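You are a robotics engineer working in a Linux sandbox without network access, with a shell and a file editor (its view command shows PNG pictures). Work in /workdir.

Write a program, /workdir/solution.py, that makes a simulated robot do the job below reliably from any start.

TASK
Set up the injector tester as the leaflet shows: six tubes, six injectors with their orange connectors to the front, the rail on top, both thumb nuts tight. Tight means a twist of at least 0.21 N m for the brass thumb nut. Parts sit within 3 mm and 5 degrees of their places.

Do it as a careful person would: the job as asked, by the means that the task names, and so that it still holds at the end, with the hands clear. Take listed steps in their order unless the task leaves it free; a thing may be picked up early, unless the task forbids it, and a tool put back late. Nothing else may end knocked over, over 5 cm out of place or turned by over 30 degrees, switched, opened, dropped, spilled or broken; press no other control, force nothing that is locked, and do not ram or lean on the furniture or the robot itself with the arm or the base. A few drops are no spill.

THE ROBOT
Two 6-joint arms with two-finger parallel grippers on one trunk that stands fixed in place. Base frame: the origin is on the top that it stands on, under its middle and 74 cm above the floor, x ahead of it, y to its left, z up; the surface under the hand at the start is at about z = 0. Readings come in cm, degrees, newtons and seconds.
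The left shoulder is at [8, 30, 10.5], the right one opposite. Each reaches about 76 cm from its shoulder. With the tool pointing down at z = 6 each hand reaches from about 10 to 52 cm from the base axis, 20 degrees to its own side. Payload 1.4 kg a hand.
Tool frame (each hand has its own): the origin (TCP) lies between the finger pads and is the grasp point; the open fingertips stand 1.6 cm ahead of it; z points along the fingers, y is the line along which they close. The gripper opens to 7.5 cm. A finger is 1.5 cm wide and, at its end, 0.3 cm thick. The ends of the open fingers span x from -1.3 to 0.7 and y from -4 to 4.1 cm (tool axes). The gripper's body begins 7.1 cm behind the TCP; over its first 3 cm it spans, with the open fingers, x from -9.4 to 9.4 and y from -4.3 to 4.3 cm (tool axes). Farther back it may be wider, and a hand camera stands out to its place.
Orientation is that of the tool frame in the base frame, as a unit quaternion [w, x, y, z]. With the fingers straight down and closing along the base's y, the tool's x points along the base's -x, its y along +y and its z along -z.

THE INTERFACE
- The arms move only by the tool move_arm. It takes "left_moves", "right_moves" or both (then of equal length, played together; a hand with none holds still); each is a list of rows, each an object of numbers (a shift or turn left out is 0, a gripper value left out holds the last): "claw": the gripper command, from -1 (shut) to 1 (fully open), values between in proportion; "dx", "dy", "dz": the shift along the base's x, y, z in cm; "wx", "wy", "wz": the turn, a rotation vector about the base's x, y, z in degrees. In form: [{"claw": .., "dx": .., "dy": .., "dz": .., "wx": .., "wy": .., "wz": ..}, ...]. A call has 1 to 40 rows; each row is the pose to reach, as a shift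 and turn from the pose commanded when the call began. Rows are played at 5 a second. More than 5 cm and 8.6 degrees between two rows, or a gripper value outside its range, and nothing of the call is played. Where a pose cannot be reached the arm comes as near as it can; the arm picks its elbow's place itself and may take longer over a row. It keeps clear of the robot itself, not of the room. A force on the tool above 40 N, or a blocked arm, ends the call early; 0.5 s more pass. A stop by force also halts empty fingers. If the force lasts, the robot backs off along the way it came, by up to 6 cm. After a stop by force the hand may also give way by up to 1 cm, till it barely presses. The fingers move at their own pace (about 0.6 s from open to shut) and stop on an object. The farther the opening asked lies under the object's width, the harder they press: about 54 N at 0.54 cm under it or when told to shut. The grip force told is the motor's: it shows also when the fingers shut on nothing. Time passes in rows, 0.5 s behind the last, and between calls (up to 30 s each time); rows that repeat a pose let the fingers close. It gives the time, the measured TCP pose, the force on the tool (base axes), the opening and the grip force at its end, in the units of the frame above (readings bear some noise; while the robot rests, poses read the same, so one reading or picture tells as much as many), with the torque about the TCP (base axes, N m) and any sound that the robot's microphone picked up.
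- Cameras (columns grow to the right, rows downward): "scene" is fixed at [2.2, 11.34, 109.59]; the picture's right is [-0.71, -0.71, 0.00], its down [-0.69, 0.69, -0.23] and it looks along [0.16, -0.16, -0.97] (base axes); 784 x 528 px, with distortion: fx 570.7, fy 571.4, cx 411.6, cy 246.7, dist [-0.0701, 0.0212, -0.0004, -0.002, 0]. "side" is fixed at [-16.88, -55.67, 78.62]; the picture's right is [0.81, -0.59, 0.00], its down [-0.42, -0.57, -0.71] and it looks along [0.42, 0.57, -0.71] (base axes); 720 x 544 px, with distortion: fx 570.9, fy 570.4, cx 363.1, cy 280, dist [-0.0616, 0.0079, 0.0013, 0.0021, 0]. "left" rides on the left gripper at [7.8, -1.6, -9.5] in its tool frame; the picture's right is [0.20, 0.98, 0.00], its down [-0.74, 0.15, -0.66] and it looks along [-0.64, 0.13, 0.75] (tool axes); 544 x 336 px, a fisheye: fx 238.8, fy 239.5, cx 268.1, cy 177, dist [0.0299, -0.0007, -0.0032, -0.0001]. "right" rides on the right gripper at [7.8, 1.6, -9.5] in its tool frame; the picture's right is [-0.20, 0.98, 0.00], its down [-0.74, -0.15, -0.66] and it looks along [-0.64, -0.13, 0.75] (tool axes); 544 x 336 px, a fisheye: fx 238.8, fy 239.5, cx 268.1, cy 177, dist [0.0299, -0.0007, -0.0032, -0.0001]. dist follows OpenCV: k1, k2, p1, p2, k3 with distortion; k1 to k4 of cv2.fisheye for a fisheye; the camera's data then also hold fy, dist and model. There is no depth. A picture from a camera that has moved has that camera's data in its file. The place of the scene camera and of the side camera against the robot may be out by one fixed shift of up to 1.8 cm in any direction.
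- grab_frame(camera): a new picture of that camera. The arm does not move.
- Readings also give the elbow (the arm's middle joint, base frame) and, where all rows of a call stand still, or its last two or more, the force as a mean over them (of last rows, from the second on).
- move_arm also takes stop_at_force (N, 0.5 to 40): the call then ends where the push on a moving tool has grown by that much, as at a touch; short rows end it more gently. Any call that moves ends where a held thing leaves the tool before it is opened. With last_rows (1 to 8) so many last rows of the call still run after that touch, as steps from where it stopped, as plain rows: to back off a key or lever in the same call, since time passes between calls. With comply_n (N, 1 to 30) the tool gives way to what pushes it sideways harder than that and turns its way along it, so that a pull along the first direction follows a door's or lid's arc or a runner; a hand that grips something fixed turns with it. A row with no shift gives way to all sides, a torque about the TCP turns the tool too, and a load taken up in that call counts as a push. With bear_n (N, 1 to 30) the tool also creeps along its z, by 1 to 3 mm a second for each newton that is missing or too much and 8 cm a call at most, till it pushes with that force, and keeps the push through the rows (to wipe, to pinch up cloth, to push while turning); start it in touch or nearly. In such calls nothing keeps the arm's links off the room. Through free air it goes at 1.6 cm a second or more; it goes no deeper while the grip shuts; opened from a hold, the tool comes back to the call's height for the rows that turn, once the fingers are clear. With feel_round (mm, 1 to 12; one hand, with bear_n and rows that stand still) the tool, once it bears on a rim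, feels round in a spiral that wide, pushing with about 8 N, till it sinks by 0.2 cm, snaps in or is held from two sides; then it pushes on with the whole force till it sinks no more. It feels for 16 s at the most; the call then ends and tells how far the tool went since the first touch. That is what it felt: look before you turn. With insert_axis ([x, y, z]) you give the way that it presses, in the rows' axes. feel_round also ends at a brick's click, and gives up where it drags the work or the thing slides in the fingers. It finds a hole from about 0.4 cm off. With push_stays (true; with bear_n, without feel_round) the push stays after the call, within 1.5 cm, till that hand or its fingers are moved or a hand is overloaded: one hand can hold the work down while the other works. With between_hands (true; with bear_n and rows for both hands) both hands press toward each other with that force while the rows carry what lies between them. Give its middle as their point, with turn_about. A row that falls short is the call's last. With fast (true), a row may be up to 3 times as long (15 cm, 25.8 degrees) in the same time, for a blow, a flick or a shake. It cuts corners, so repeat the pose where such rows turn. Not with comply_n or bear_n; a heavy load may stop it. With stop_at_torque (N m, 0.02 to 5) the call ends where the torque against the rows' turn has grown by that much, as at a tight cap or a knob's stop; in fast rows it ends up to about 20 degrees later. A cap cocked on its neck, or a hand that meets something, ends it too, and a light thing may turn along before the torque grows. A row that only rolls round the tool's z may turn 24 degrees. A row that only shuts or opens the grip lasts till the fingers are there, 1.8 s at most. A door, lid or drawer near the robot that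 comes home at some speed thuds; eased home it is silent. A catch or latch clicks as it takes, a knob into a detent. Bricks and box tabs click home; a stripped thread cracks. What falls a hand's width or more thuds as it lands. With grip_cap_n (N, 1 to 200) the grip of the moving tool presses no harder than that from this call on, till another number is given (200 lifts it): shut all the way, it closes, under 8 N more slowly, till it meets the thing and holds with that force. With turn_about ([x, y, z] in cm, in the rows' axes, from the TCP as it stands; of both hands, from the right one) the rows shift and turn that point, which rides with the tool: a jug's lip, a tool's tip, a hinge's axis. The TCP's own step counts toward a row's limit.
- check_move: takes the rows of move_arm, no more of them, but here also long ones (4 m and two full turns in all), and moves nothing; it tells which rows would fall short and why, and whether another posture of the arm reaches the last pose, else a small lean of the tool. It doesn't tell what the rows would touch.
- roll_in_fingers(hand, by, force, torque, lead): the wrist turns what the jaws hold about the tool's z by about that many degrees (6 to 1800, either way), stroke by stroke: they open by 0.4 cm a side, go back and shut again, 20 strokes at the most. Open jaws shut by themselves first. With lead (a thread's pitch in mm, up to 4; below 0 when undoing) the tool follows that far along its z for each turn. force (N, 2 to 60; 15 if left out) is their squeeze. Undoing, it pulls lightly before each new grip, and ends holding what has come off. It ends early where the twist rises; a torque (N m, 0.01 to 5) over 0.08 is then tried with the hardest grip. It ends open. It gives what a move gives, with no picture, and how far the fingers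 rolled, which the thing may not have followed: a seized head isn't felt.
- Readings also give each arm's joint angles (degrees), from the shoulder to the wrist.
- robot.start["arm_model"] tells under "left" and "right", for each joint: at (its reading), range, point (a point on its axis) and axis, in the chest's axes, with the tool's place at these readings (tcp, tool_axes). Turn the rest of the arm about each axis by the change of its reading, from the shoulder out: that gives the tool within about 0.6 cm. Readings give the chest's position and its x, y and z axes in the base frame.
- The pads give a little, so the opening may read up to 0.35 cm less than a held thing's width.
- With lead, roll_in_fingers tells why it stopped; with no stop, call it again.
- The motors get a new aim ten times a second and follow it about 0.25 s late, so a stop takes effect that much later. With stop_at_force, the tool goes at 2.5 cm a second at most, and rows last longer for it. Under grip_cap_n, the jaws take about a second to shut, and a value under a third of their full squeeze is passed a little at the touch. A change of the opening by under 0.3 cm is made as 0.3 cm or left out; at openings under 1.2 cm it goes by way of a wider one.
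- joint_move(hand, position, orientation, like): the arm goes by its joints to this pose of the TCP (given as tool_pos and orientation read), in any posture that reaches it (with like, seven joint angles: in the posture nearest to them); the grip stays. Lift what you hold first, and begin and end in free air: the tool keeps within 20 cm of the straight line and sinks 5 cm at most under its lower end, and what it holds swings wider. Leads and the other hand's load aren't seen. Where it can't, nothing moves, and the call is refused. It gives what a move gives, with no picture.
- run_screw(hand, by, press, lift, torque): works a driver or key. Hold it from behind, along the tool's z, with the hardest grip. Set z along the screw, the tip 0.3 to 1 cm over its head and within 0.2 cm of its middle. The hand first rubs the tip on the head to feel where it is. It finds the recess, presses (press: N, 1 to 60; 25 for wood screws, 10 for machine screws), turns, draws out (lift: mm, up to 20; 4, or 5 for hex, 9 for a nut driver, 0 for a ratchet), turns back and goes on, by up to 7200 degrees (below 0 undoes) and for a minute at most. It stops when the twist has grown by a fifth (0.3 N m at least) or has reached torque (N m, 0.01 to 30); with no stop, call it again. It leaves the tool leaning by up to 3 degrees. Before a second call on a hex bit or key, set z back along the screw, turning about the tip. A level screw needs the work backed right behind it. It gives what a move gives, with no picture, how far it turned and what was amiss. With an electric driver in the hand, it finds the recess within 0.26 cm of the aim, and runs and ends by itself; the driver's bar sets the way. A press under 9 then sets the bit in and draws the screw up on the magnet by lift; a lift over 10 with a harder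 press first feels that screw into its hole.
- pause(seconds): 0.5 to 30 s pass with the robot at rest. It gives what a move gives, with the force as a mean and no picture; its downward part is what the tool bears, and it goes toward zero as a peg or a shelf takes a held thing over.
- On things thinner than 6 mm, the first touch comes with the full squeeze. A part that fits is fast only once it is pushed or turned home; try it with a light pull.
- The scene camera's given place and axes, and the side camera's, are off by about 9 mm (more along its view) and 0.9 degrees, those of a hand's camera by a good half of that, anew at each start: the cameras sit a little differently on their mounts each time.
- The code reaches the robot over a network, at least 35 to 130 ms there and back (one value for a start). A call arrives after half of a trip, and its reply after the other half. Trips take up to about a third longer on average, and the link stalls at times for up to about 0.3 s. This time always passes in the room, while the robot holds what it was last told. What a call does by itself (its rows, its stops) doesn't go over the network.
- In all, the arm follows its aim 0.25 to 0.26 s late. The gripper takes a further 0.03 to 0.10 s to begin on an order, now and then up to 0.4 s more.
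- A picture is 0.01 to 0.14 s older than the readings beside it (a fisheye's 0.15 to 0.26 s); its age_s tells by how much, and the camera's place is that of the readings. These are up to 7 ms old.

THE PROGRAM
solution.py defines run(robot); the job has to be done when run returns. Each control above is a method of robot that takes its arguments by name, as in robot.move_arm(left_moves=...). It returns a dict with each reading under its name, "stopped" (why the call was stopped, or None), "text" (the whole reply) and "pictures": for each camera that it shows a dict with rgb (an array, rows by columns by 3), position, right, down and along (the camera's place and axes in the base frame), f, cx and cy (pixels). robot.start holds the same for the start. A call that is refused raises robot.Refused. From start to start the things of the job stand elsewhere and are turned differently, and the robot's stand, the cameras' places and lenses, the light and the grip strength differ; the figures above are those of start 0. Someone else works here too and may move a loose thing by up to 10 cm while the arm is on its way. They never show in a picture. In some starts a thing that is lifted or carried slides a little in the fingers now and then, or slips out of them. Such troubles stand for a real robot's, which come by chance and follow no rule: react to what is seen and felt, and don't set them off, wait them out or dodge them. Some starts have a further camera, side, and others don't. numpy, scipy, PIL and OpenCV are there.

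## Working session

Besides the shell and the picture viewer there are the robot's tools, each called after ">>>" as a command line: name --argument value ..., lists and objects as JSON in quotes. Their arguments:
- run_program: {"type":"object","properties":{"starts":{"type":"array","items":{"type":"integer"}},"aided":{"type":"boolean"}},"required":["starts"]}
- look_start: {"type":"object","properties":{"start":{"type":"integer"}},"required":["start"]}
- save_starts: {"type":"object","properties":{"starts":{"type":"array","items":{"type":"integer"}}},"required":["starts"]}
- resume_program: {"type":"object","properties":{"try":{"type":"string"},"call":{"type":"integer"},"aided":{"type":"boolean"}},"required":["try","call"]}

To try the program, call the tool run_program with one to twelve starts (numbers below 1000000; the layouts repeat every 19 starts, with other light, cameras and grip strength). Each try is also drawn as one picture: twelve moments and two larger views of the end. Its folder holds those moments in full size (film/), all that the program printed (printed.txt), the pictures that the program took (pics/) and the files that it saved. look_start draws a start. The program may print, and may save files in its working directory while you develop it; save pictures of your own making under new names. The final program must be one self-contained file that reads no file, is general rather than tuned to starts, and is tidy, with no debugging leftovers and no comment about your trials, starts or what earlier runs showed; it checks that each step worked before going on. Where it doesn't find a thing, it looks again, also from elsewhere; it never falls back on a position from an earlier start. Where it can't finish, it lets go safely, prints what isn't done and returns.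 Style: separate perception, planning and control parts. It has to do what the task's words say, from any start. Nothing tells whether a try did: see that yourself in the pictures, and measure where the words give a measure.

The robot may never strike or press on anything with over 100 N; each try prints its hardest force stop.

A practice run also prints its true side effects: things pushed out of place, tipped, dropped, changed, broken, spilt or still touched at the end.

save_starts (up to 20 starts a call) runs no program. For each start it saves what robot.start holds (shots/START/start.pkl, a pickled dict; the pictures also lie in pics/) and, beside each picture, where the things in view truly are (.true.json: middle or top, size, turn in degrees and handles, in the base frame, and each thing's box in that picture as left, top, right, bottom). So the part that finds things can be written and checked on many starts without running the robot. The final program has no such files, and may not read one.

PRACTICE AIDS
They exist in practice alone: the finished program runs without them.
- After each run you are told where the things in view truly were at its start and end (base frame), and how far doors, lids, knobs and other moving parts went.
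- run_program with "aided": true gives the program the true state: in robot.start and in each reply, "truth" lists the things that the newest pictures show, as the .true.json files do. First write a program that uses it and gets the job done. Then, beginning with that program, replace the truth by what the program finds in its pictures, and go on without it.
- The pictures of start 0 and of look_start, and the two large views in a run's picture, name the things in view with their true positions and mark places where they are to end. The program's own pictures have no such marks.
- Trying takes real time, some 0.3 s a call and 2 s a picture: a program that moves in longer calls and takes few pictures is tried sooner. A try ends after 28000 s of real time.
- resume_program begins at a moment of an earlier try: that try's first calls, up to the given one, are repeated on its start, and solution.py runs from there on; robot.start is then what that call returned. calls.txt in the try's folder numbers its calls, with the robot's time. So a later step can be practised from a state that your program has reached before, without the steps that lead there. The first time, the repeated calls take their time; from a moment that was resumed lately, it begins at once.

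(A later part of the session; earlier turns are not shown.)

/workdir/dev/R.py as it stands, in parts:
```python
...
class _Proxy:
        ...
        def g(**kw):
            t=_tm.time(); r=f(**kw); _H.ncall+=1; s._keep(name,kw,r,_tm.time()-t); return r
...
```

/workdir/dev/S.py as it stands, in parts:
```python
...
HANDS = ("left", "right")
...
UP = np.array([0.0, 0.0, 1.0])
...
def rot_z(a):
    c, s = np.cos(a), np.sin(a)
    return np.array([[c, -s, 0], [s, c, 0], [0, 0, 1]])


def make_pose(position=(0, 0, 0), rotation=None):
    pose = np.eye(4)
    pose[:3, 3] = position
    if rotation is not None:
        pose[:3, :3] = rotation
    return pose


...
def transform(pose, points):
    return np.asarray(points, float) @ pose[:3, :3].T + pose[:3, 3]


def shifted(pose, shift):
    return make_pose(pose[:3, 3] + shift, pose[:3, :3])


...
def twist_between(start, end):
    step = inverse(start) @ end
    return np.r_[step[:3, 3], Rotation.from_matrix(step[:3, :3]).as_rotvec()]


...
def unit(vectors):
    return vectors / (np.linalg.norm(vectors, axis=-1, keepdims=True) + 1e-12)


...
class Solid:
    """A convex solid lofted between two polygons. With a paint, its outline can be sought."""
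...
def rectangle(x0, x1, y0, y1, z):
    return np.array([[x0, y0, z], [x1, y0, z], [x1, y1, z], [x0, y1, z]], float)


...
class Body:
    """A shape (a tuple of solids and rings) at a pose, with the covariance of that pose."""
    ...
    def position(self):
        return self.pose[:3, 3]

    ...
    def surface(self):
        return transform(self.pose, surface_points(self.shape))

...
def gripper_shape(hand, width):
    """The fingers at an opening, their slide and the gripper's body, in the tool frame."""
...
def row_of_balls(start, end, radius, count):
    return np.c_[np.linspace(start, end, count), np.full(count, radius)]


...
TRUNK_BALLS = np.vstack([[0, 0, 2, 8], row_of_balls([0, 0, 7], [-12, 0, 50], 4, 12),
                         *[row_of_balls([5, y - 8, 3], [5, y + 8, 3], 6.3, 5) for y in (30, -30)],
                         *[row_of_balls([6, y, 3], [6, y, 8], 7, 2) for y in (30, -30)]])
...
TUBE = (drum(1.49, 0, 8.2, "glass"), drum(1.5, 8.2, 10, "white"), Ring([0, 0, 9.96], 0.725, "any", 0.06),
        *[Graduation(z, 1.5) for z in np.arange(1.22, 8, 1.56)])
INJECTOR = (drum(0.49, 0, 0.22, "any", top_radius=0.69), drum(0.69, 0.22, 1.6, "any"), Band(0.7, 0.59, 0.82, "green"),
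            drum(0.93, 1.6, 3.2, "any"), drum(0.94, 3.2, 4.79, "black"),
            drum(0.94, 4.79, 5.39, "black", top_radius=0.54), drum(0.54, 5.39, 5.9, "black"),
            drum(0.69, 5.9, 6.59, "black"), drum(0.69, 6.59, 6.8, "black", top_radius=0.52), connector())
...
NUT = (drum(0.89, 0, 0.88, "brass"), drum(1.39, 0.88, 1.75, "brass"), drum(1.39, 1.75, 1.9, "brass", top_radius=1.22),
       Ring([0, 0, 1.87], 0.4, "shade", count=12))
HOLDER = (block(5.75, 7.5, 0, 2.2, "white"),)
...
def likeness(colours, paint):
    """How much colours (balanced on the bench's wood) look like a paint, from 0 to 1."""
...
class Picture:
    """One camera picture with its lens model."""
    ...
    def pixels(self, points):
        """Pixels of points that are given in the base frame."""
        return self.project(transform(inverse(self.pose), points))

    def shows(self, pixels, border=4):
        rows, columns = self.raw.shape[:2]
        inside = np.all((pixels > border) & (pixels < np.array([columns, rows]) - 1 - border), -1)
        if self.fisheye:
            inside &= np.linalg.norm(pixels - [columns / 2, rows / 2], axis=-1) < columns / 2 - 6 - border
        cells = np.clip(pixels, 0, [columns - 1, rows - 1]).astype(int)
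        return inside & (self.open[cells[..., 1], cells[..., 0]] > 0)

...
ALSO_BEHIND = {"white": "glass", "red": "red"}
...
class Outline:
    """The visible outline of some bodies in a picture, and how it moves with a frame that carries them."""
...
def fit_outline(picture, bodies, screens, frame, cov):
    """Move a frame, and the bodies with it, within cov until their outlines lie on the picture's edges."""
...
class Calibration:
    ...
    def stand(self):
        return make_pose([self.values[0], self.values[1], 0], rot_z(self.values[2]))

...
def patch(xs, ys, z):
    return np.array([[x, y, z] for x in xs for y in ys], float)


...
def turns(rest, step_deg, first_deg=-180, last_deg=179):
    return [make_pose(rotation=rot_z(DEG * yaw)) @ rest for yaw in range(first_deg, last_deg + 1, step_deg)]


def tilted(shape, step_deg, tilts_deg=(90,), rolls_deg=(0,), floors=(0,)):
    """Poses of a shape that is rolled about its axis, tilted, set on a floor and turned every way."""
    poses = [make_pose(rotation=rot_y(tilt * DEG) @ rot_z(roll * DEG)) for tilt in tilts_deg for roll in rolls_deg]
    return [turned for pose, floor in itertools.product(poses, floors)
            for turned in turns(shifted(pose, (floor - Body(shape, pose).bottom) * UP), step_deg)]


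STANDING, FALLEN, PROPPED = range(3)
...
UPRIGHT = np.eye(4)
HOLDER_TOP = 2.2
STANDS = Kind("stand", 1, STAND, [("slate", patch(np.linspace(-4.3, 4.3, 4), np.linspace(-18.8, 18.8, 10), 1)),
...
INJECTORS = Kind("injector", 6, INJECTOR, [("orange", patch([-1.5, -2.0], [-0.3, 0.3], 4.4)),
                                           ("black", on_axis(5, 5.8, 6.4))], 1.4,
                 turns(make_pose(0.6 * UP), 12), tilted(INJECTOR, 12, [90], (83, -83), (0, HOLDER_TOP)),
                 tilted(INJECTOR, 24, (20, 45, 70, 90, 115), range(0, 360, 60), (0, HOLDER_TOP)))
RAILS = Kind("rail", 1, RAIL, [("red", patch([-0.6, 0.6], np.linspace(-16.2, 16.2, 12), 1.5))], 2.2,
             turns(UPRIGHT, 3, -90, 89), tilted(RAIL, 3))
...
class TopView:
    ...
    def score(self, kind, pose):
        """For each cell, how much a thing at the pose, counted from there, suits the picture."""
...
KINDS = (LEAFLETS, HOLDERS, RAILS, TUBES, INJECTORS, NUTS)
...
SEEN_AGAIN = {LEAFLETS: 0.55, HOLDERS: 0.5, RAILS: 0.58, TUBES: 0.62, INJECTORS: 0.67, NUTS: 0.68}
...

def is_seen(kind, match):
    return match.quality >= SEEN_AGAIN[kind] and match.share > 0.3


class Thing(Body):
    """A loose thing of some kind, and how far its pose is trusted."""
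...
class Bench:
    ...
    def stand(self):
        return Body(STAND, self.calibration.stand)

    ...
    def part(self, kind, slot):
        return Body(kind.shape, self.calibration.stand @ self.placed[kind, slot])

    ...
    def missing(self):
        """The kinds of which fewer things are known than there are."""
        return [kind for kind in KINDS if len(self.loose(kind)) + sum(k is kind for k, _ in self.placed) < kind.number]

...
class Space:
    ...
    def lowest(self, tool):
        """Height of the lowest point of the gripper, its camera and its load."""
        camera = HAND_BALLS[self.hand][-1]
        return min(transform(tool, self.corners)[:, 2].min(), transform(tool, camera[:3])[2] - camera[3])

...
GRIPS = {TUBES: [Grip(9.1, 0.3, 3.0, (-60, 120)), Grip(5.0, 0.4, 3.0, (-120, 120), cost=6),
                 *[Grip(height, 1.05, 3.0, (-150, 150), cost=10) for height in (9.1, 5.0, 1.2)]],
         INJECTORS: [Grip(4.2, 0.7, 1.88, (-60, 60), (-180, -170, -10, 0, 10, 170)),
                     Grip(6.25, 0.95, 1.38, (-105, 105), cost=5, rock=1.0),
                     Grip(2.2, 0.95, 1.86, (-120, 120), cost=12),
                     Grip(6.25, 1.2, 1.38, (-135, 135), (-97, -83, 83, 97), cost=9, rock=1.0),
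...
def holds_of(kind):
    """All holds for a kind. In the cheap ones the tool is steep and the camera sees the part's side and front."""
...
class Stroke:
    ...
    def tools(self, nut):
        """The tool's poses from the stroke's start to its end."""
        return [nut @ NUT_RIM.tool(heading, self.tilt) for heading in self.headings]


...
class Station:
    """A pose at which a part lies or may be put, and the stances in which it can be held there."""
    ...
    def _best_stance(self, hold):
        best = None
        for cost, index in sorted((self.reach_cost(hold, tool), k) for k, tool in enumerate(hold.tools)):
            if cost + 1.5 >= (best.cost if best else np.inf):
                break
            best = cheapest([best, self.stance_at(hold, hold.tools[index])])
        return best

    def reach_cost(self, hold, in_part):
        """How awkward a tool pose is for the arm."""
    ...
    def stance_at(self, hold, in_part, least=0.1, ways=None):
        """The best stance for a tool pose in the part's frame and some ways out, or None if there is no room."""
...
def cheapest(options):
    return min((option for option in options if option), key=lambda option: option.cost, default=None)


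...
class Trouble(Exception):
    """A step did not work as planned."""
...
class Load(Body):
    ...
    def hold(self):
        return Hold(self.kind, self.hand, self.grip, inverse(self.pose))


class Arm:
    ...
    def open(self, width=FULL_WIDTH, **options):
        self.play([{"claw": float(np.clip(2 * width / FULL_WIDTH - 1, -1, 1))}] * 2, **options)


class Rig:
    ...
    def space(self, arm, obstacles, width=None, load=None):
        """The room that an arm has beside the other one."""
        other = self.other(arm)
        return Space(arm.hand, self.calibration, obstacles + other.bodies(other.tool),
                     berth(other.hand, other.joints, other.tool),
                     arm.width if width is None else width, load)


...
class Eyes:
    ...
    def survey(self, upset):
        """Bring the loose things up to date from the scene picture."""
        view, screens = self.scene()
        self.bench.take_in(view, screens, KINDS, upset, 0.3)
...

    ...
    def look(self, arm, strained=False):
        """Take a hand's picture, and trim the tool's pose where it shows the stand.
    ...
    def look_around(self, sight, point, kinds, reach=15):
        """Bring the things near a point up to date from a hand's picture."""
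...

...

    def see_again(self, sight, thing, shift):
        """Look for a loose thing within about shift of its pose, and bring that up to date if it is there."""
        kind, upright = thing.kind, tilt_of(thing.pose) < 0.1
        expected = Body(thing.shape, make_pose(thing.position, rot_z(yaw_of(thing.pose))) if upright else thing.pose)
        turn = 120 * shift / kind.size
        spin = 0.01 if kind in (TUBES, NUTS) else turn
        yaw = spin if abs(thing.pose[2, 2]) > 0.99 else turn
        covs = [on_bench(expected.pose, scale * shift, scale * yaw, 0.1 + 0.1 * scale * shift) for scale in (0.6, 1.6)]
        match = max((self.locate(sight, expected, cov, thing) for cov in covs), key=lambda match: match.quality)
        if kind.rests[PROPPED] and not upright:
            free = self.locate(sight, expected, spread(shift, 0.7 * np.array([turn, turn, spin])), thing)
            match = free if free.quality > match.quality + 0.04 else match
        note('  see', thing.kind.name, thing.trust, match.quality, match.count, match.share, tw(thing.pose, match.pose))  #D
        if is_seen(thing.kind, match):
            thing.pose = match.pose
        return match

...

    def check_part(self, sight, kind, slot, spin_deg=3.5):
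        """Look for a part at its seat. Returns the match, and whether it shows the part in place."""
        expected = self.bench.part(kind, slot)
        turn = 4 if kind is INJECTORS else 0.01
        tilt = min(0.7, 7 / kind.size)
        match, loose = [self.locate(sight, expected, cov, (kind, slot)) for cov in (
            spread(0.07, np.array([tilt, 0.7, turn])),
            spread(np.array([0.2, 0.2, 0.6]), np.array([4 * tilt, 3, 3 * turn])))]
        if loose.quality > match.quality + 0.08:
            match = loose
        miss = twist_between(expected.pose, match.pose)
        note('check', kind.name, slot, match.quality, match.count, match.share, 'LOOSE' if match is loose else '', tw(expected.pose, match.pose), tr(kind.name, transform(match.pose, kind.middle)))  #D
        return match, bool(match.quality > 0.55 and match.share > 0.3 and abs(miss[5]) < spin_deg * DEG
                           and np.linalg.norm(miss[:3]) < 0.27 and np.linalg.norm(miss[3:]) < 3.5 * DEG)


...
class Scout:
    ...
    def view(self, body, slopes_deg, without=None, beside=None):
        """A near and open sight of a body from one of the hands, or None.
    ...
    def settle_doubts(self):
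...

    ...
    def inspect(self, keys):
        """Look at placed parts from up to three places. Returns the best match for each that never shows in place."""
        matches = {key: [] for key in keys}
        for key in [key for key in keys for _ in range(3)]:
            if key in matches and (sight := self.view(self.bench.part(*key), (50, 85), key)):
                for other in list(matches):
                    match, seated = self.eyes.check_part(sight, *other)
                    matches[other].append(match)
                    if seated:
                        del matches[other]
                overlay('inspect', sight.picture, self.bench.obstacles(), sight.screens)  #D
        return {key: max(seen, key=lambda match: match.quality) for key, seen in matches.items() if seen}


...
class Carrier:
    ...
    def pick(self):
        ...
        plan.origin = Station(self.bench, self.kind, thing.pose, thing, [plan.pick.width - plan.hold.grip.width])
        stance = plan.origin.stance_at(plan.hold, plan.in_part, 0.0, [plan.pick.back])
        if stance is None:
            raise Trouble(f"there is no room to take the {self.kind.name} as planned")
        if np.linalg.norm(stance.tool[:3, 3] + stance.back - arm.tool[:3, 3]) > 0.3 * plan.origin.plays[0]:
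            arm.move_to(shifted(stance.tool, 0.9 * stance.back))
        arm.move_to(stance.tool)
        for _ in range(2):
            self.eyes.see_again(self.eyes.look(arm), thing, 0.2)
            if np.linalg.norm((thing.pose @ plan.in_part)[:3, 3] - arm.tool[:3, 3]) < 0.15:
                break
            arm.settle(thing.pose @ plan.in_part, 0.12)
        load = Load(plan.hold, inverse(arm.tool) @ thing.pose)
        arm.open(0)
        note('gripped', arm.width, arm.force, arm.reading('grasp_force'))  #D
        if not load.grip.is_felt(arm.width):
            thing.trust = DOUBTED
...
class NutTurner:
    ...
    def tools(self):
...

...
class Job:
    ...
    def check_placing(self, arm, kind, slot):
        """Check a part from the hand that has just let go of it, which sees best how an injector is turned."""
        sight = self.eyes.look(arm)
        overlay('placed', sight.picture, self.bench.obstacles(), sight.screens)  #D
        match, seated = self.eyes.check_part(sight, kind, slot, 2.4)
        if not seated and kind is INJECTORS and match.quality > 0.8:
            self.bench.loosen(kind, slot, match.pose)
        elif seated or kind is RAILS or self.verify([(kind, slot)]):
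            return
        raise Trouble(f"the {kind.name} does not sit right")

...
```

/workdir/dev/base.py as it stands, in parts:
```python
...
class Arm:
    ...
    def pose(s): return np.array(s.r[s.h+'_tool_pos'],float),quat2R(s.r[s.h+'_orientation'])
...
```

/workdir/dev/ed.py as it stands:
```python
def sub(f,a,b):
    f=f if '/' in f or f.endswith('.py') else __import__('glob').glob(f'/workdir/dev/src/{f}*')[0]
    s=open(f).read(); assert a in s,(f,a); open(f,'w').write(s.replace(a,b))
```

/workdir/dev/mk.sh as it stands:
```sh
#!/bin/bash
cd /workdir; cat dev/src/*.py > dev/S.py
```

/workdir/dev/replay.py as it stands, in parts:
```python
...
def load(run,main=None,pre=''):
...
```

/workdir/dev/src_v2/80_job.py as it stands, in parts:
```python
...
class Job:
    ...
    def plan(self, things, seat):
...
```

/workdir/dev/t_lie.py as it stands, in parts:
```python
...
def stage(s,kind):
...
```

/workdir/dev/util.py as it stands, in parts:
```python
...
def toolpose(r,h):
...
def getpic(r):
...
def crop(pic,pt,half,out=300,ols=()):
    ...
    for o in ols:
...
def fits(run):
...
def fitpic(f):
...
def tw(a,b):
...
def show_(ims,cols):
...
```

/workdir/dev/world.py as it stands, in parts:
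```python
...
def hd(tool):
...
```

```bash
cd /workdir/dev; cat > z2.py <<'E'
from util import *
L,F=fits('020_start12');ims=[]
for c in (647,649,651):
    f=min([f for f in F if f['call']==c and f['name']=='INJECTOR'],key=lambda f:-f['frame'][1,3]);p,b,s=fitpic(f)
    ims.append(crop(p,b[0].surface.mean(0),7,260,[Outline(p,b,s,f['frame'])]));print(p.pose[:3,3])
show_(ims,3)
E
python3 z2.py;  grep -h -E "check injector" ../runs/020_start1/notes.txt | grep -E "\-8[5-7]\.0" | cut -c1-130 | sed 's/  */ /g'
```

```text
[12.507 17.839 18.912]
[ 9.468 16.451 21.33 ]
[10.992 16.914 16.713]
```

View /workdir/v/a.png

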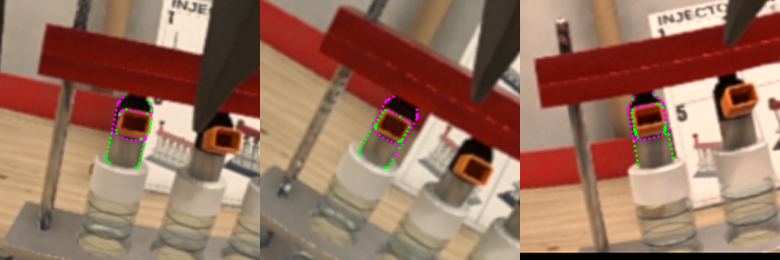

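```bash
cd /workdir/dev; cat > yawlog.py <<'E'
import pickle,sys
for run in sys.argv[1:]:
    L=pickle.load(open(f'../runs/{run}/log.pkl','rb'));last={};out=[]
    for i,x in enumerate(L):
        for t in x[2].get('truth') or []:
            if t['name']=='fuel injector' and abs(t['centre'][2]-13.8)<.15:
                k=round((t['centre'][1]+100.4)/4.6+.2)
                if abs(t['yaw']-last.get(k,-90))>=2: out.append((i,t['centre'][1],t['yaw']));last[k]=t['yaw']
    print(run,out)
E
python3 yawlog.py $(ls ../runs | grep -E "^0(18|20)"); grep -E "PLAN (rail|thumb)|stroke " ../runs/020_start1/notes.txt | cut -c1-60
```

```text
018_start13 []
018_start14 []
018_start18 []
018_start3 []
020_start0 []
020_start1 [(528, 3.5, -180.0), (567, 2.7, -90.0), (970, -2.0, -86.0), (970, 7.2, -87.0)]
020_start10 [(486, -6.6, 152.0), (486, -2.7, -90.0), (487, -6.6, 152.0), (487, -2.7, -90.0), (488, -6.6, 152.0), (488, -2.7, -90.0), (489, -6.6, 152.0), (489, -2.7, -90.0), (490, -6.7, 152.0), (490, -2.7, -90.0), (491, -6.7, 152.0), (491, -2.7, -90.0), (492, -6.6, 152.0), (492, -2.7, -90.0), (493, -6.6, 152.0), (493, -2.7, -90.0), (494, -6.6, 152.0), (494, -2.7, -90.0), (495, -6.6, 152.0), (495, -2.7, -90.0), (496, -6.6, 152.0), (496, -2.7, -90.0), (497, -6.6, 152.0), (497, -2.7, -90.0), (498, -6.6, 152.0), (498, -2.7, -90.0), (499, -6.6, 152.0), (499, -2.7, -90.0), (500, -6.6, 152.0), (500, -2.7, -90.0), (501, -6.6, 152.0), (501, -2.7, -90.0), (502, -6.6, 152.0), (502, -2.7, -90.0), (503, -6.6, 152.0), (503, -2.7, -90.0), (504, -6.6, 152.0), (504, -2.7, -90.0), (505, -6.6, 152.0), (505, -2.7, -90.0), (506, -6.6, 152.0), (506, -2.7, -90.0), (507, -6.6, 152.0), (507, -2.7, -90.0), (508, -6.6, 152.0), (508, -2.7, -90.0), (509, -6.6, 152.0), (509, -2.7, -90.0), (510, -6.6, 152.0), (510,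 -2.7, -90.0), (511, -6.6, 152.0), (511, -2.7, -90.0), (512, -6.6, 152.0), (512, -2.7, -90.0)]
020_start11 []
020_start12 [(540, 3.5, -180.0), (576, 2.7, -91.0)]
020_start2 []
020_start4 []
020_start5 [(628, -8.1, 5.0), (629, -8.1, 3.0), (657, -7.4, -90.0)]
020_start6 [(583, 16.6, -92.0), (814, 2.7, 90.0), (855, 3.5, -179.0), (888, 2.7, -90.0)]
020_start7 [(516, 1.9, 5.0), (517, -1.9, -90.0), (517, 1.9, 5.0), (518, -1.9, -90.0), (518, 1.9, 5.0), (519, -1.9, -90.0), (519, 1.9, 5.0), (520, -1.9, -90.0), (520, 1.9, 5.0), (521, -1.9, -90.0), (521, 1.9, 5.0), (522, -1.9, -90.0), (522, 1.9, 5.0), (523, -1.9, -90.0), (523, 1.9, 5.0), (524, -1.9, -90.0), (524, 1.9, 5.0), (525, -1.9, -90.0), (525, 1.9, 5.0), (526, -1.9, -90.0), (526, 1.9, 5.0), (527, -1.9, -90.0), (527, 1.9, 5.0), (528, -1.9, -90.0), (528, 1.9, 5.0), (529, -1.9, -90.0), (529, 1.9, 5.0), (530, -1.9, -90.0), (530, 1.9, 5.0), (531, -1.9, -90.0), (531, 1.9, 5.0), (532, -1.9, -90.0), (532, 1.9, 5.0), (533, -1.9, -90.0), (533, 1.9, 5.0), (534, -1.9, -90.0), (534, 1.9, 5.0), (535, -1.9, -90.0), (535, 1.9, 5.0), (536, -1.9, -90.0), (536, 1.9, 5.0), (537, -1.9, -90.0)]
020_start8 []
020_start9 [(308, -9.5, -93.0)]
[585] == PLAN rail left grip 0 4.07 [45.81  5.39  0.    5.33
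[633] == PLAN thumb nut left grip 0 4.54 [47.75 25.88 -0.01 
[664] == PLAN thumb nut left grip 0 4.54 [47.85 25.67  0.   
[693] stroke 0 left 24.00 [ 40. -84.]
[777] == PLAN thumb nut right grip 0 4.69 [ 40.82 -21.48  -0
[806] stroke 1 right 36.00 [100. -24.]
[912] stroke 0 left 24.00 [ 40. -84.]
[935] stroke 1 right 36.00 [100. -24.]
[980] stroke 0 left 24.00 [ 40. -84.]
```

```bash
cd /workdir/dev; cat > z2.py <<'E'
import pickle
L=pickle.load(open('../runs/020_start1/log.pkl','rb'))
print([(i,[(t['centre'][1],t['yaw']) for t in x[2]['truth'] if t['name']=='fuel injector' and round(t['centre'][1]) in(-2,7)]) for i,x in enumerate(L) if i>620 and x[0]=='grab_frame' and any(t['name']=='fuel injector' and round(t['centre'][1]) in(-2,7) for t in x[2]['truth'])][-6:])
E
python3 z2.py; grep -E "twists" ../runs/020_start1/notes.txt | cut -c1-140 | sed 's/  */ /g'; grep -E "^\[(9[0-7]|8[0-9]).\] (turn|nut )" ../runs/020_start1/notes.txt | tail -7 | cut -c1-150| sed 's/  */ /g'
```

```text
[(918, [(-1.9, -90.0), (7.3, -89.0)]), (934, [(-1.9, -90.0), (7.3, -89.0)]), (941, [(-1.9, -90.0), (7.3, -89.0)]), (979, [(-2.0, -86.0), (7.2, -87.0)]), (986, [(-2.0, -86.0), (7.2, -87.0)]), (1000, [(-2.0, -86.0), (7.2, -87.0)])]
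[909] twists 0.03 [ 0. 0.06 0.03 0.06 -0. 0.11 0.08 0.02 0.17 0.12 0.15 0.12 0.2 0.06 0.23 0.18] ([31.5, -10.2, 19.6], -1
[932] twists 0.05 [0. 0.04 0.29 0.38 0.45] ([31.5, 20.2, 19.5], 177.0, 0, [18.6, 20.5])
[962] twists 0.02 [0. 0.08 0.1 0.22 0.11 0.17 0.13 0.21 0.19 0.1 0.27 0.13] ([31.5, -10.2, 19.6], 110.0, 0, [18.6, 20.5])
[977] twists 0.02 [0. 0.13 0.14 0.1 0.06 0.23 0.19 0.33 0.25 0.22 0.45 0.5 ] ([31.5, -10.2, 19.5], -2.0, 0, [18.6, 20.5])
[998] twists 0.04 [0. 0.49 0.33] ([31.5, 20.2, 19.5], 178.0, 0, [18.6, 20.5])
[883] turn 0.27 [ 0.4 -1.7 -4.4] 
[885] nut 0.54 18.69 ([31.5, -10.2, 19.6], -1.0, 0, [18.7, 20.6]) ([31.5, 5.0, 18.0], -90.0, 0, [16.0, 20.1])
[911] nut 0.48 18.61 ([31.5, -10.2, 19.6], -125.0, 0, [18.7, 20.6]) ([31.5, 5.0, 18.1], -90.0, 0, [16.0, 20.1])
[918] nut 0.77 18.61 ([31.5, 20.2, 19.6], -151.0, 0, [18.6, 20.5]) ([31.5, 5.0, 18.1], -90.0, 0, [16.0, 20.1])
[934] nut 0.68 18.64 ([31.5, 20.2, 19.5], 177.0, 0, [18.6, 20.5]) ([31.5, 5.0, 18.1], -90.0, 0, [16.0, 20.2])
[941] nut 0.75 18.62 ([31.5, -10.2, 19.6], -125.0, 0, [18.7, 20.6]) ([31.5, 5.0, 18.1], -90.0, 0, [16.0, 20.2])
[979] nut 0.52 18.60 ([31.5, -10.2, 19.5], -2.0, 0, [18.6, 20.5]) ([31.5, 4.9, 18.0], -90.0, 0, [16.0, 20.1])
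```

```bash
cd /workdir; grep -E "DROPPED inj|examine inj" runs/020_start9/notes.txt | cut -c1-230 | sed 's/  */ /g' | head -5; for s in 0 4 5; do echo "-- $s"; grep -B7 -m1 "CARRY TROUBLE.*passed its limit" runs/020_start$s/notes.txt | grep -v look | cut -c1-170 | sed 's/  */ /g' | tail -5; done; echo; grep -B12 -m1 "CARRY TROUBLE there is no room to put" runs/020_start1/notes.txt | grep -v look | cut -c1-170 | sed 's/  */ /g'
```

```text
[312] DROPPED injector 6.39 [([11.8, -13.5, 0.9], -43.0, 90)]
[323] examine injector [0.73 0.8 0.73 0.61 0.8 ] [90, 89, 90, 84, 89] [ 13.54 -10.52 1.13 131.89 88.68] ([11.8, -13.5, 0.9], -43.0, 90, [-0.2, 2.0])
[836] examine injector [0.64 0.59] [0, 0] [ 60.17 10.05 0.61 120.86 0.01] ([46.9, -10.4, 1.3], -129.0, 65, [-1.7, 4.3])
[857] examine injector [0.35 0.35] [0, 0] [ 60.17 10.05 0.61 120.86 0. ] ([46.9, -10.4, 1.3], -129.0, 65, [-1.7, 4.3])
-- 0
[320] see tube 2 0.76 264 1.00 [ 0.13 -0.2 0.07 -0.23 0.13 0.01]
[320] see thumb nut 1 0.98 62 1.00 [ 0.18 0.18 -0.01 -0.04 0.01 -0. ]
[322] see tube 2 0.74 264 1.00 [ 0.08 0.06 -0.16 0.27 -0.02 0.03]
[327] see tube 2 0.73 266 1.00 [ 0.5 0.29 -0.13 -0.02 -0.26 0.52]
[329] CARRY TROUBLE the left arm stopped: stopped in row 3 (left hand): the force on the tool passed its limit at 42 N (the readings are from after the stop); the command
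-- 4
[273] == PLAN tube left grip 2 16.51 [ 45.57 26.43 1.31 119.6 89.98] -> [31.37 -7.31 2. 0.08 0. ] [ 0.35 -0.61 -0.71]
[277] see tube 2 0.76 263 1.00 [ 0.07 -0.18 0.13 -0.15 0.14 0. ]
[277] see thumb nut 1 0.00 0 0.00 [ 0. 0. 0. 0.01 -0.02 0. ]
[279] see tube 2 0.70 264 1.00 [ 0.01 0.04 -0.15 0.29 -0.06 -0. ]
[283] CARRY TROUBLE the left arm stopped: stopped in row 2 (left hand): the force on the tool passed its limit at 41 N (the readings are from after the stop); the command
-- 5
[336] see tube 2 0.90 267 1.00 [-0.01 0.06 0.1 0.25 0.23 0. ]
[336] see thumb nut 1 0.94 66 1.00 [-0.04 0.01 -0.01 -0.02 0.02 -0. ]
[338] see tube 2 0.85 267 1.00 [ 0.08 0.01 0.1 -0.22 0.27 -0. ]
[343] see tube 2 0.84 267 1.00 [ 0.42 0.17 -0.06 0.19 0.27 -0.04]
[344] CARRY TROUBLE the left arm stopped: stopped in row 3 (left hand): the force on the tool passed its limit at 44 N (the readings are from after the stop); the command

[438] load 0.35 0.75 96 [ 0.02 -0.01 -0.04 -0.12 -0.04 -0.05]
[438] lowered 0 [ 0.01 0.03 0.03 0.22 -0.48 0.35] ([30.7, 7.3, 13.8], -89.0, 1, [10.4, 17.2])
[441] check injector 2 0.85 116 0.67 [ 0.02 -0.01 -0.01 -0.02 0.21 0.51] ([30.8, 7.3, 13.8], -89.0, 0, [10.4, 17.2])
[441] == PLAN injector right grip 3 55.21 [ 40.44 -41.39 0.81 115.63 90.47] -> [ 49.02 -27.97 0.94 157. 90. ] [ 0.15 0.02 -0.99]
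[445] see injector 2 0.80 171 1.00 [ 0.03 -0.07 0.15 0.02 0.68 -0.01]
[445] see holder 1 0.84 95 0.83 [-0.41 0.95 -0.26 -0.09 -0.15 0.08]
[447] see injector 2 0.59 174 1.00 [-0.09 -0. -0.04 -0. 0.23 -0.01]
[449] see injector 2 0.55 173 1.00 [-0.06 -0. -0.09 0.01 0.18 -0.02]
[450] gripped 1.25 [-0.1 -0.5 1.6] 54.5
[452] load 0.08 0.82 147 [ 0.1 -0. -0. 0.7 -0.18 0.38]
[452] load 0.35 0.81 148 [ 0.12 0. -0.04 0.94 -1.44 0.36]
[452] CARRY TROUBLE there is no room to put the injector down as it is held []
```

```bash
cd /workdir/dev; cat > z2.py <<'E'
from t_fall import *
for run,c0,c1 in (('020_start5',337,344),('020_start4',278,283),('020_start0',321,329)):
    L,F=fits(run);f=[f for f in F if f['call']==c0+1][-1];g=[P for n,P in f['screens'] if n and "('left'" in n][0]
    G=Body(gripper_shape('left',5.0),g)
    print(run,'tool z',g[:3,2].round(2),'x',g[:3,0].round(2),'tcp',g[:3,3].round(1),'bottoms',[round(float(Body((s,),g).bottom),2) for s in G.solids],'part z',f['result'][2,3].round(2),'dx',[round(r['dz'],2) for c in range(c0+2,c1+1) if L[c][0]=='move_arm' for r in L[c][1]['left_moves'][-1:]])
    for c in range(c0,c1):
        r=L[c][2]
        if L[c][0]=='move_arm' and c!=c0+3: print('  ',c,r['left_tool_pos'],r['left_wrist_force'],r['left_wrist_torque'])
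E
python3 z2.py; grep -E "^\[(5[0-9]|6[0-2]).\]" ../runs/020_start9/notes.txt | grep -E "PLAN|TROUBLE|gripped|lowered|around" | cut -c1-200 | sed 's/  */ /g' | sed -n 2,8p
```

```text
020_start5 tool z [-0.31 -0.64 -0.71] x [-0.41 -0.58  0.7 ] tcp [31.4 31.2  3. ] bottoms [1.31, 1.47, 1.68, 1.72, 1.93, 2.28, 6.52, 0.8] part z 1.47 dx [-0.58, -0.57, -0.51, -0.33, -0.59]
   337 [30.75, 31.33, 2.54] [3.9, 1.4, 14.4] [1.6, -0.36, -0.59]
   339 [30.64, 31.33, 2.52] [6.6, -0.2, 21.8] [2.5, -0.5, -1.05]
   341 [30.64, 31.38, 2.18] [12.6, 2.7, 29.8] [3.51, -0.64, -1.31]
   342 [30.63, 31.38, 2.09] [11.3, 1.1, 34.9] [3.86, -0.67, -1.41]
020_start4 tool z [ 0.36 -0.62 -0.69] x [ 0.36 -0.59  0.72] tcp [40.9 35.1  2.9] bottoms [1.47, 1.62, 1.82, 1.41, 1.55, 1.76, 6.61, 0.8] part z 1.19 dx [-0.66, -0.56, -0.32, -0.28]
   278 [41.19, 34.7, 2.38] [-2.1, 3.7, 18.0] [1.47, 1.38, -0.27]
   280 [41.11, 34.58, 2.23] [-8.0, 6.4, 27.6] [2.75, 1.46, 0.46]
   282 [41.03, 34.52, 1.83] [-14.6, 2.2, 36.6] [3.86, 1.31, 1.72]
020_start0 tool z [ 0.38 -0.63 -0.68] x [ 0.36 -0.58  0.73] tcp [44.4 41.9  3. ] bottoms [1.56, 1.65, 1.75, 1.5, 1.58, 1.68, 6.59, 0.67] part z 1.08 dx [-0.82, -0.67, -0.54, -0.38, -0.62, -0.5]
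   321 [45.21, 40.69, 3.19] [-1.2, 1.6, 14.2] [1.24, 1.01, -0.3]
   323 [45.13, 40.63, 2.98] [-1.8, 4.3, 22.9] [1.95, 1.7, -0.42]
   325 [44.97, 40.53, 2.57] [-3.2, 4.0, 28.4] [2.42, 2.05, -0.21]
   326 [44.9, 40.48, 2.31] [-2.5, 2.0, 30.1] [2.48, 2.09, 0.0]
   328 [44.88, 40.45, 2.14] [-2.5, 3.0, 35.2] [2.89, 2.64, -0.16]
[507] around [47.37 16.11 0. ] []
[509] around [31.37 16.18 0. ] []
[511] around [15.29 -1.76 0. ] []
[513] around [ 15.22 -19.76 0. ] []
[520] around [15.37 16.24 0. ] []
[526] around [47.44 34.11 0. ] []
[528] around [31.44 34.18 0. ] []
```

```bash
cd /workdir/dev; cat > z2.py <<'E'
from util import *
ims=[]
for s in range(19):
    r=pickle.load(open(f'../shots/{s}/start.pkl','rb'))
    if 'side' in r['pictures']:
        p=Picture(r['pictures']['side'])
        for h in HANDS:
            T=toolpose(r,h);d=p.pose[:3,3]-T[:3,3];ims.append((abs(unit(d)[1])/np.linalg.norm(d)*p.shows(p.pixels(T[:3,3]),40),s,p,T,h))
ims.sort(key=lambda x:-x[0]);out=[]
for _,s,p,T,h in ims[:2]: out.append(crop(p,transform(T,[-2,0,-6]),13,380,[Outline(p,[Body(gripper_shape(h,7.5),T)],[],T)]));print(s,h,p.pose[:3,3])
show_(out,2)
E
python3 z2.py
```

```text
1 left [ 19.4  -59.3   81.32]
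15 left [ -5.69 -55.84  72.13]
```

View /workdir/v/a.png

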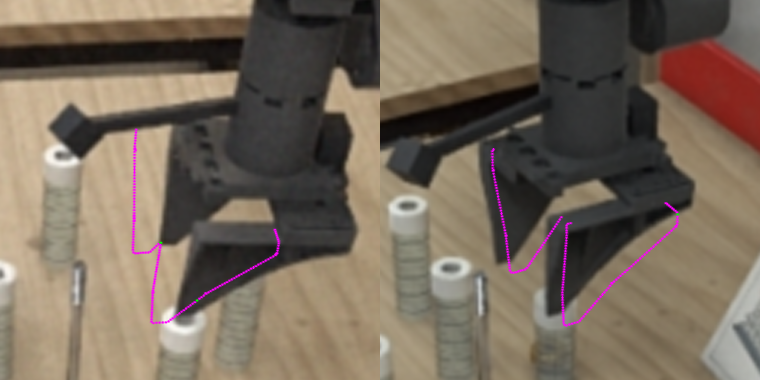

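```bash
cd /workdir/dev; cat > e1.py <<'E'
from ed import sub
sub('25','''        shape += [Solid(a, b, "black", 0.2) for a, b in zip(sections, sections[1:])]
''','''        shape += [Solid(a, b, "black", 0.2) for a, b in zip(sections, sections[1:])]
        shape.append(Solid(*[rectangle(-9.5, -6.5, way * (half + 0.3), way * (half + 2.55), z) for z in (-5.25, root)]))
''')
sub('64','*tilted(NUT, 45)]}','*tilted(NUT, 45, (97.5, 60.4))]}')
sub('64','''    def _best_stance(self, hold):
        best = None
        for cost, index in sorted((self.reach_cost(hold, tool), k) for k, tool in enumerate(hold.tools)):''','''    def _best_stance(self, hold, spare=1.0):
        best = None
        for cost, index in sorted((self.reach_cost(hold, tool, spare), k) for k, tool in enumerate(hold.tools)):''')
sub('64','self.stance_at(hold, hold.tools[index])])','self.stance_at(hold, hold.tools[index], spare)])')
sub('64','''    def reach_cost(self, hold, in_part):''','''    def reach_cost(self, hold, in_part, spare):''')
sub('64','''        if tool[2, 2] > -0.45 or abs(tool[2, 1]) > 0.4:''','''        if tool[2, 2] > -0.3 - 0.15 * spare or abs(tool[2, 1]) > 0.5 - 0.1 * spare:''')
sub('64','''        if slack > 2.5:
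''','''        if slack > 0:
''')
sub('64','if slack > 2.5 else np.inf','if slack > 1 + 1.5 * spare else np.inf')
sub('64','''    def stance_at(self, hold, in_part, least=0.1, ways=None):
        """The best stance for a tool pose in the part's frame and some ways out, or None if there is no room."""
        tool, stances = self.part.pose @ in_part, []''','''    def stance_at(self, hold, in_part, spare, ways=None):
        """The best stance for a tool pose in the part's frame and some ways out, or None if there is no room.

        A plan keeps some room to spare (1), which may be used up (0) when it is carried out.
        """
        tool, stances, least = self.part.pose @ in_part, [], 0.1 * spare''')
sub('64','cost = self.reach_cost(hold, in_part)','cost = self.reach_cost(hold, in_part, spare)')
sub('64','            if space.lowest(tool) < least:','            if space.lowest(tool) < 0.4 * spare - 0.25:')
sub('80','plan.in_part, 0.0, [plan.pick.back])','plan.in_part, 0, [plan.pick.back])')
sub('80','''        stations = [station for station in stations if station.stance(hold)]
        if not stations:
            raise Trouble(f"there is no room to put the {self.kind.name} down as it is held")
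        station = min(stations, key=lambda station: station.stance(hold).cost)
        stance = station.stance(hold)
''','''        stances = [station.stance(hold) or station.stance(hold, 0) for station in stations]
        stance = cheapest(stances)
        if stance is None:
            raise Trouble(f"there is no room to put the {self.kind.name} down as it is held")
        station = stations[stances.index(stance)]
''')
sub('80','[home] if home.stance(arm.load.hold) else','[home] if home.stance(arm.load.hold, 0) else')
sub('70','''        """Creep toward a near pose until the tool is within a shift and a turn of it; its height matters less."""
        for _ in range(4):
            miss = (tool[:3, 3] - self.tool[:3, 3]) * [1, 1, 0.6]
            if np.linalg.norm(miss) < shift and np.linalg.norm(twist_between(self.tool, tool)[3:]) < turn:
                break''','''        """Creep toward a near pose until the tool is within a shift and a turn of it, or leans on something."""
        for _ in range(4):
            miss = (tool[:3, 3] - self.tool[:3, 3]) * [1, 1, 0.6]
            near = np.linalg.norm(miss) < shift and np.linalg.norm(twist_between(self.tool, tool)[3:]) < turn
            if near or self.force @ unit(miss) < -13:
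                break''')
sub('40','''                least = 0.3 * likeness(inner[rows], ALSO_BEHIND[paint]) if paint in ALSO_BEHIND else 0
                score[rows] = np.sqrt(score[rows]) * np.maximum(
                    likeness(inner[rows], paint) - likeness(outer[rows], paint), least)
''','''                least = 0.3 * likeness(inner[rows], ALSO_BEHIND[paint]) if paint in ALSO_BEHIND else 0
                inside = likeness(inner[rows], paint)
                if paint in HOLLOW:
                    inside = np.maximum(inside, 0.6 * likeness(inner[rows], HOLLOW[paint]))
                score[rows] = np.sqrt(score[rows]) * np.maximum(inside - likeness(outer[rows], paint), least)
''')
sub('40','''"red": "red"}
''','''"red": "red"}
# A connector is hollow, and looks red where it is in shade.
HOLLOW = {"orange": "red"}
''')
sub('78','''        """Look at placed parts from up to three places. Returns the best match for each that never shows in place."""
        matches = {key: [] for key in keys}
        for key in [key for key in keys for _ in range(3)]:
            if key in matches and (sight := self.view(self.bench.part(*key), (50, 85), key)):''','''        """Look at placed parts from up to four places. Returns the best match for each that never shows in place."""
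        matches, sight = {key: [] for key in keys}, None
        for key in [key for key in keys for _ in range(4)]:
            if key in matches and (sight := self.view(self.bench.part(*key), (45, 85), key, sight)):''')
E
python3 e1.py; ./mk.sh
cat > z2.py <<'E'
from util import *
import S
for hollow in ({},{'orange':'red'}):
    S.HOLLOW=hollow;R=[]
    for run,c0,c1 in (('020_start12',640,652),('020_start1',625,634),('020_start7',0,0)):
        L,F=fits(run)
        for f in [f for f in F if c0<f['call']<c1 and f['name']=='INJECTOR'][::2]:
            p,b,s=fitpic(f);m=fit_outline(p,b,s,f['frame'],f['cov'])
            if m.share>.3: R.append((m.quality,tw(f['frame'],m.pose)[5]))
    R=np.array(R);print(np.sort(R[:,0]).round(2)[::3],R[:,1].std().round(2))
E
python3 z2.py; awk '/DROPPED inj/{f=1} f' ../runs/020_start9/notes.txt | grep -E "^\[(4[5-9]|50).\]" | grep -E "PLAN|TROUBLE|gripped|lowered|examine|see inj|post" | cut -c1-160 | sed 's/  */ /g' | tail -22 | head -16
```

```text
[0.37 0.58 0.65 0.68 0.72] 1.68
[0.38 0.58 0.64 0.68 0.72] 1.66
[461] lowered 0 [ 0.05 0.01 0.02 -0.03 -0.56 0.04] ([30.7, 27.3, 13.8], -90.0, 1, [10.4, 17.3])
[464] == PLAN injector right grip 3 59.73 [ 13.54 -10.52 1.13 131.89 88.68] -> [ 49.44 -13.79 0.94 37. 90. ] [-0.16 0.12 -0.98]
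[472] see injector 2 0.74 178 1.00 [ 0.47 0.01 -0.02 -0. -0.45 -0.08]
[474] see injector 2 0.40 156 0.91 [ 0.29 0.04 -0.18 0.14 -1. -0. ]
[475] gripped 1.26 [2. 1.8 1.4] 56.5
[479] CARRY TROUBLE the right arm stopped: stopped in row 7 (right hand): the held thing left the tool; the commanded pose is now the measured one []
[479] TROUBLE the right arm stopped: stopped in row 7 (right hand): the held thing left the tool; the commanded pose is now the measured one []
[483] post right 60 0.01
[487] post right 60 0.01
[489] examine holder [0.76 0.77 0.76 0.47 0.44] [0, 0, 0, 0, 0] [23.09 -9.85 0.03 -3.52 0.03] None
[489] post right 60 0.05
[491] post right 60 0.05
[493] post right 60 0.05
[495] post right 60 0.05
[497] post right 60 0.04
[499] post right 60 0.05
```

```bash
cd /workdir/dev; cat > e1.py <<'E'
from ed import sub
sub('40','''                inside = likeness(inner[rows], paint)
                if paint in HOLLOW:
                    inside = np.maximum(inside, 0.6 * likeness(inner[rows], HOLLOW[paint]))
                score[rows] = np.sqrt(score[rows]) * np.maximum(inside - likeness(outer[rows], paint), least)
''','''                score[rows] = np.sqrt(score[rows]) * np.maximum(
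                    likeness(inner[rows], paint) - likeness(outer[rows], paint), least)
''')
sub('40','''# A connector is hollow, and looks red where it is in shade.
HOLLOW = {"orange": "red"}
''','')
sub('75','def check_part(self, sight, kind, slot, spin_deg=3.5):','def check_part(self, sight, kind, slot, least=0.55, spin_deg=3.5):')
sub('75','bool(match.quality > 0.55 and','bool(match.quality > least and')
sub('90','slot, 2.4)','slot, spin_deg=2.4)')
sub('78','''                    match, seated = self.eyes.check_part(sight, *other)
''','''                    # Faint matches count if they keep agreeing and no better one shows the part elsewhere.
                    faint = [match.quality for match in matches[other] if match.share > 0.3]
                    least = np.clip(max(faint) - 0.08, 0.36, 0.55) if len(faint) > 1 else 0.55
                    match, seated = self.eyes.check_part(sight, *other, least)
''')
sub('55','''                 turns(make_pose(0.6 * UP), 12), tilted(INJECTOR, 12, [90], (83, -83), (0, HOLDER_TOP)),
                 tilted(INJECTOR, 24, (20, 45, 70, 90, 115), range(0, 360, 60), (0, HOLDER_TOP)))''','''                 turns(make_pose(0.6 * UP), 12),
                 tilted(INJECTOR, 12, [90], (83, -83), FLOORS) + tilted(INJECTOR, 12, [65], [180], FLOORS),
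                 tilted(INJECTOR, 24, (20, 45, 70, 90, 115), range(0, 360, 60), FLOORS))''')
sub('55','HOLDER_TOP = 2.2','FLOORS = (0.0, 2.2)')
sub('75','def see_again(self, sight, thing, shift):','def see_again(self, sight, thing, shift, lenience=0.0):')
sub('75','''        if is_seen(thing.kind, match):
            thing.pose''','''        if is_seen(kind, match, lenience):
            thing.pose''')
sub('57','''def is_seen(kind, match):
    return match.quality >= SEEN_AGAIN[kind] and''','''def is_seen(kind, match, lenience=0.0):
    return match.quality >= SEEN_AGAIN[kind] - lenience and''')
sub('80','see_again(self.eyes.look(arm), thing, 0.2)','see_again(self.eyes.look(arm), thing, 0.2, 0.3)')
E
python3 e1.py; ./mk.sh
cat > z2.py <<'E'
from util import *
L=pickle.load(open('../runs/020_start11/log.pkl','rb'));ims=[];cs=[]
for i,x in enumerate(L[:900]):
    if x[0]=='grab_frame' and any(t['name']=='fuel injector' and t['centre'][0]<9 for t in x[2]['truth']): cs.append((i,x[1]['camera'][0]))
print(cs[:12])
for i,c in [c for c in cs if c[1]!='s'][:3]:
    p=getpic(L[i][2]);ims.append(crop(p,np.array([7.2,-43.4,1]),12,250))
show_(ims,3)
E
python3 z2.py; grep -E "DROPPED inj|examine inj" ../runs/020_start11/notes.txt | cut -c1-200 | sed 's/  */ /g' | head -3
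```

```text
[(397, 's'), (399, 's'), (400, 'r'), (403, 'r'), (405, 'r'), (407, 'r'), (409, 'r'), (411, 'r'), (413, 'r'), (415, 'r'), (418, 'r'), (420, 'r')]
[397] DROPPED injector 3.32 [([7.2, -43.4, 0.9], 35.0, 90)]
[407] examine injector [0.95 0.95 0.68 0.96 0.96 0.96 0.97] [0, 0, 9, 0, 0, 0, 2] [ 25.21 -43.3 0.82 3.92 1.53] ([24.8, -43.3, 4.0], -86.0, 0, [0.6, 7.4])
[413] examine injector [0.9 0.9 0.61 0.9 0.9 0.92] [0, 0, 12, 0, 0, 2] [ 25.32 -43.35 0.9 4.33 1.71] ([24.8, -43.3, 4.0], -86.0, 0, [0.6, 7.4])
```

View /workdir/v/a.png

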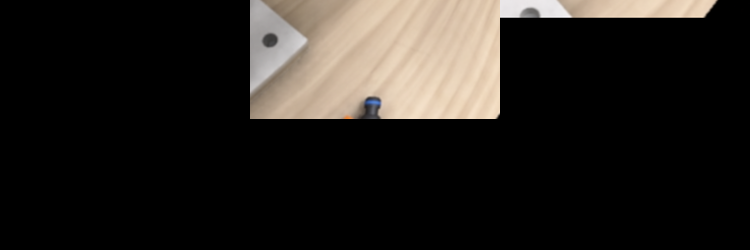

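```bash
cd /workdir/dev; cat > e1.py <<'E'
from ed import sub
sub('78','''        """Look all over the bench for the things that are missing, first near origin."""
        places = transform(self.bench.stand.pose, patch((-16, 0, 16), range(-45, 46, 18), 0))
        places = sorted(places, key=lambda place: np.linalg.norm(place[:2] - origin[:2]))
        for place in [origin * [1, 1, 0]] * 2 + places:
            if not self.bench.missing():
                return
            if sight := self.view(Body(TUBE, make_pose(place)), (10, 45)):
                self.eyes.look_around(sight, place, self.bench.missing())
                self.settle_doubts()
''','''        """Look all over the bench for the things that are missing, first near origin.

        While an arm is out, the scene camera sees what that arm hides when it is parked.
        """
        places = patch((10, 28, 46), self.bench.stand.position[1] + np.arange(-50, 51, 20), 0)
        places = sorted(places, key=lambda place: np.linalg.norm(place[:2] - origin[:2]))
        for count, place in enumerate([origin * [1, 1, 0]] * 2 + places):
            if not self.bench.missing() or self.vain_searches > 2:
                return
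            if sight := self.view(Body(HOLDER, make_pose(place)), (0, 45)):
                self.eyes.look_around(sight, place, self.bench.missing())
                if count % 3 == 1:
                    self.eyes.survey(FALLEN, self.bench.missing())
                self.settle_doubts()
        self.vain_searches += 1
''')
sub('78','''        self.seeds = itertools.count()
''','''        self.seeds = itertools.count()
        self.vain_searches = 0
''')
sub('75','def survey(self, upset):','def survey(self, upset, kinds=KINDS):')
sub('75','screens, KINDS, upset','screens, kinds, upset')
E
python3 e1.py; ./mk.sh; cat chk3.py | head -20; cat > z2.py <<'E'
from t_lie import *
import S
s,c,yaw=((0,(12.2,-33.5),1),(11,(7.2,-43.4),35))[int(sys.argv[2])]
b,own=stage(s,INJECTORS)
lean=np.vstack([TRUNK_BALLS[:13],*[row_of_balls([x,y-9,1],[x,y+9,1],1.3,13) for y in (30,-30) for x in (3,5,7,8.7)]])
st=pickle.load(open(sorted(glob.glob(f'../runs/020_start0/state*.pkl'))[-1],'rb'));p=[t[1] for t in st['things'] if t[0]=='injector'][0]
if s: p=make_pose(rotation=rot_z(.6))@p;p=shifted(p,np.r_[c-Body(INJECTOR,p).surface.mean(0)[:2],0])
for tb in (TRUNK_BALLS,lean):
    S.TRUNK_BALLS=tb;t=Thing(INJECTORS,p);o=Station(b,INJECTORS,p,t)
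    r=[(round(o.stance(h).cost+h.cost),h.hand,GRIPS[INJECTORS].index(h.grip),hd(o.stance(h).tool)) for h in holds_of(INJECTORS) if o.stance(h)]
    print(s,p[:3,2].round(2),len(r),sorted(r)[:5])
E
export OMP_NUM_THREADS=1; python3 z2.py i 0 & python3 z2.py i 1; wait
```

```text
import S;S.MAST_BALLS=S.TRUNK_BALLS
from chk import *
cal=Calibration();cal.values[3:]=0
sp=Space(h,cal,[],berth('left',lj,arm_chain('left',lj)[2]),7.5)
G=lambda j:sp.gap(arm_chain(h,j)[2])
bad+=[DEG*np.array(x) for x in ([-66.9,-16.5,142,69.3,27.3,-96.8],[-18.6,-36.7,135.6,70,79.9,-32.4])]
b=np.array([G(j) for j in bad]);k=np.array([G(j) for j in ok]);print('>',b[-2:],(b>.1).sum(),(b>1.4).sum(),len(b),(k<.1).mean())
for j,v in zip(bad,b):
    if v>.1: print('>',round(v,1),arm_chain(h,j)[2][:3,3].round(),(j/DEG).round())
11 [ 0.58 -0.82  0.04] 14 [(15, 'right', 1, (-55, -13)), (16, 'right', 1, (-55, -20)), (16, 'right', 1, (-55, -5)), (17, 'right', 1, (-55, -20)), (17, 'right', 1, (-55, -13))]
11 [ 0.58 -0.82  0.04] 24 [(12, 'right', 1, (-55, -35)), (12, 'right', 1, (-55, -35)), (12, 'right', 1, (-55, -28)), (13, 'right', 1, (-55, -28)), (13, 'right', 1, (-55, -20))]
0 [ 0.01 -1.    0.04] 0 []
0 [ 0.01 -1.    0.04] 19 [(14, 'right', 1, (-89, -35)), (15, 'right', 1, (-89, -28)), (16, 'right', 1, (-89, -20)), (16, 'right', 1, (-89, -13)), (18, 'right', 1, (-90, -28))]
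```

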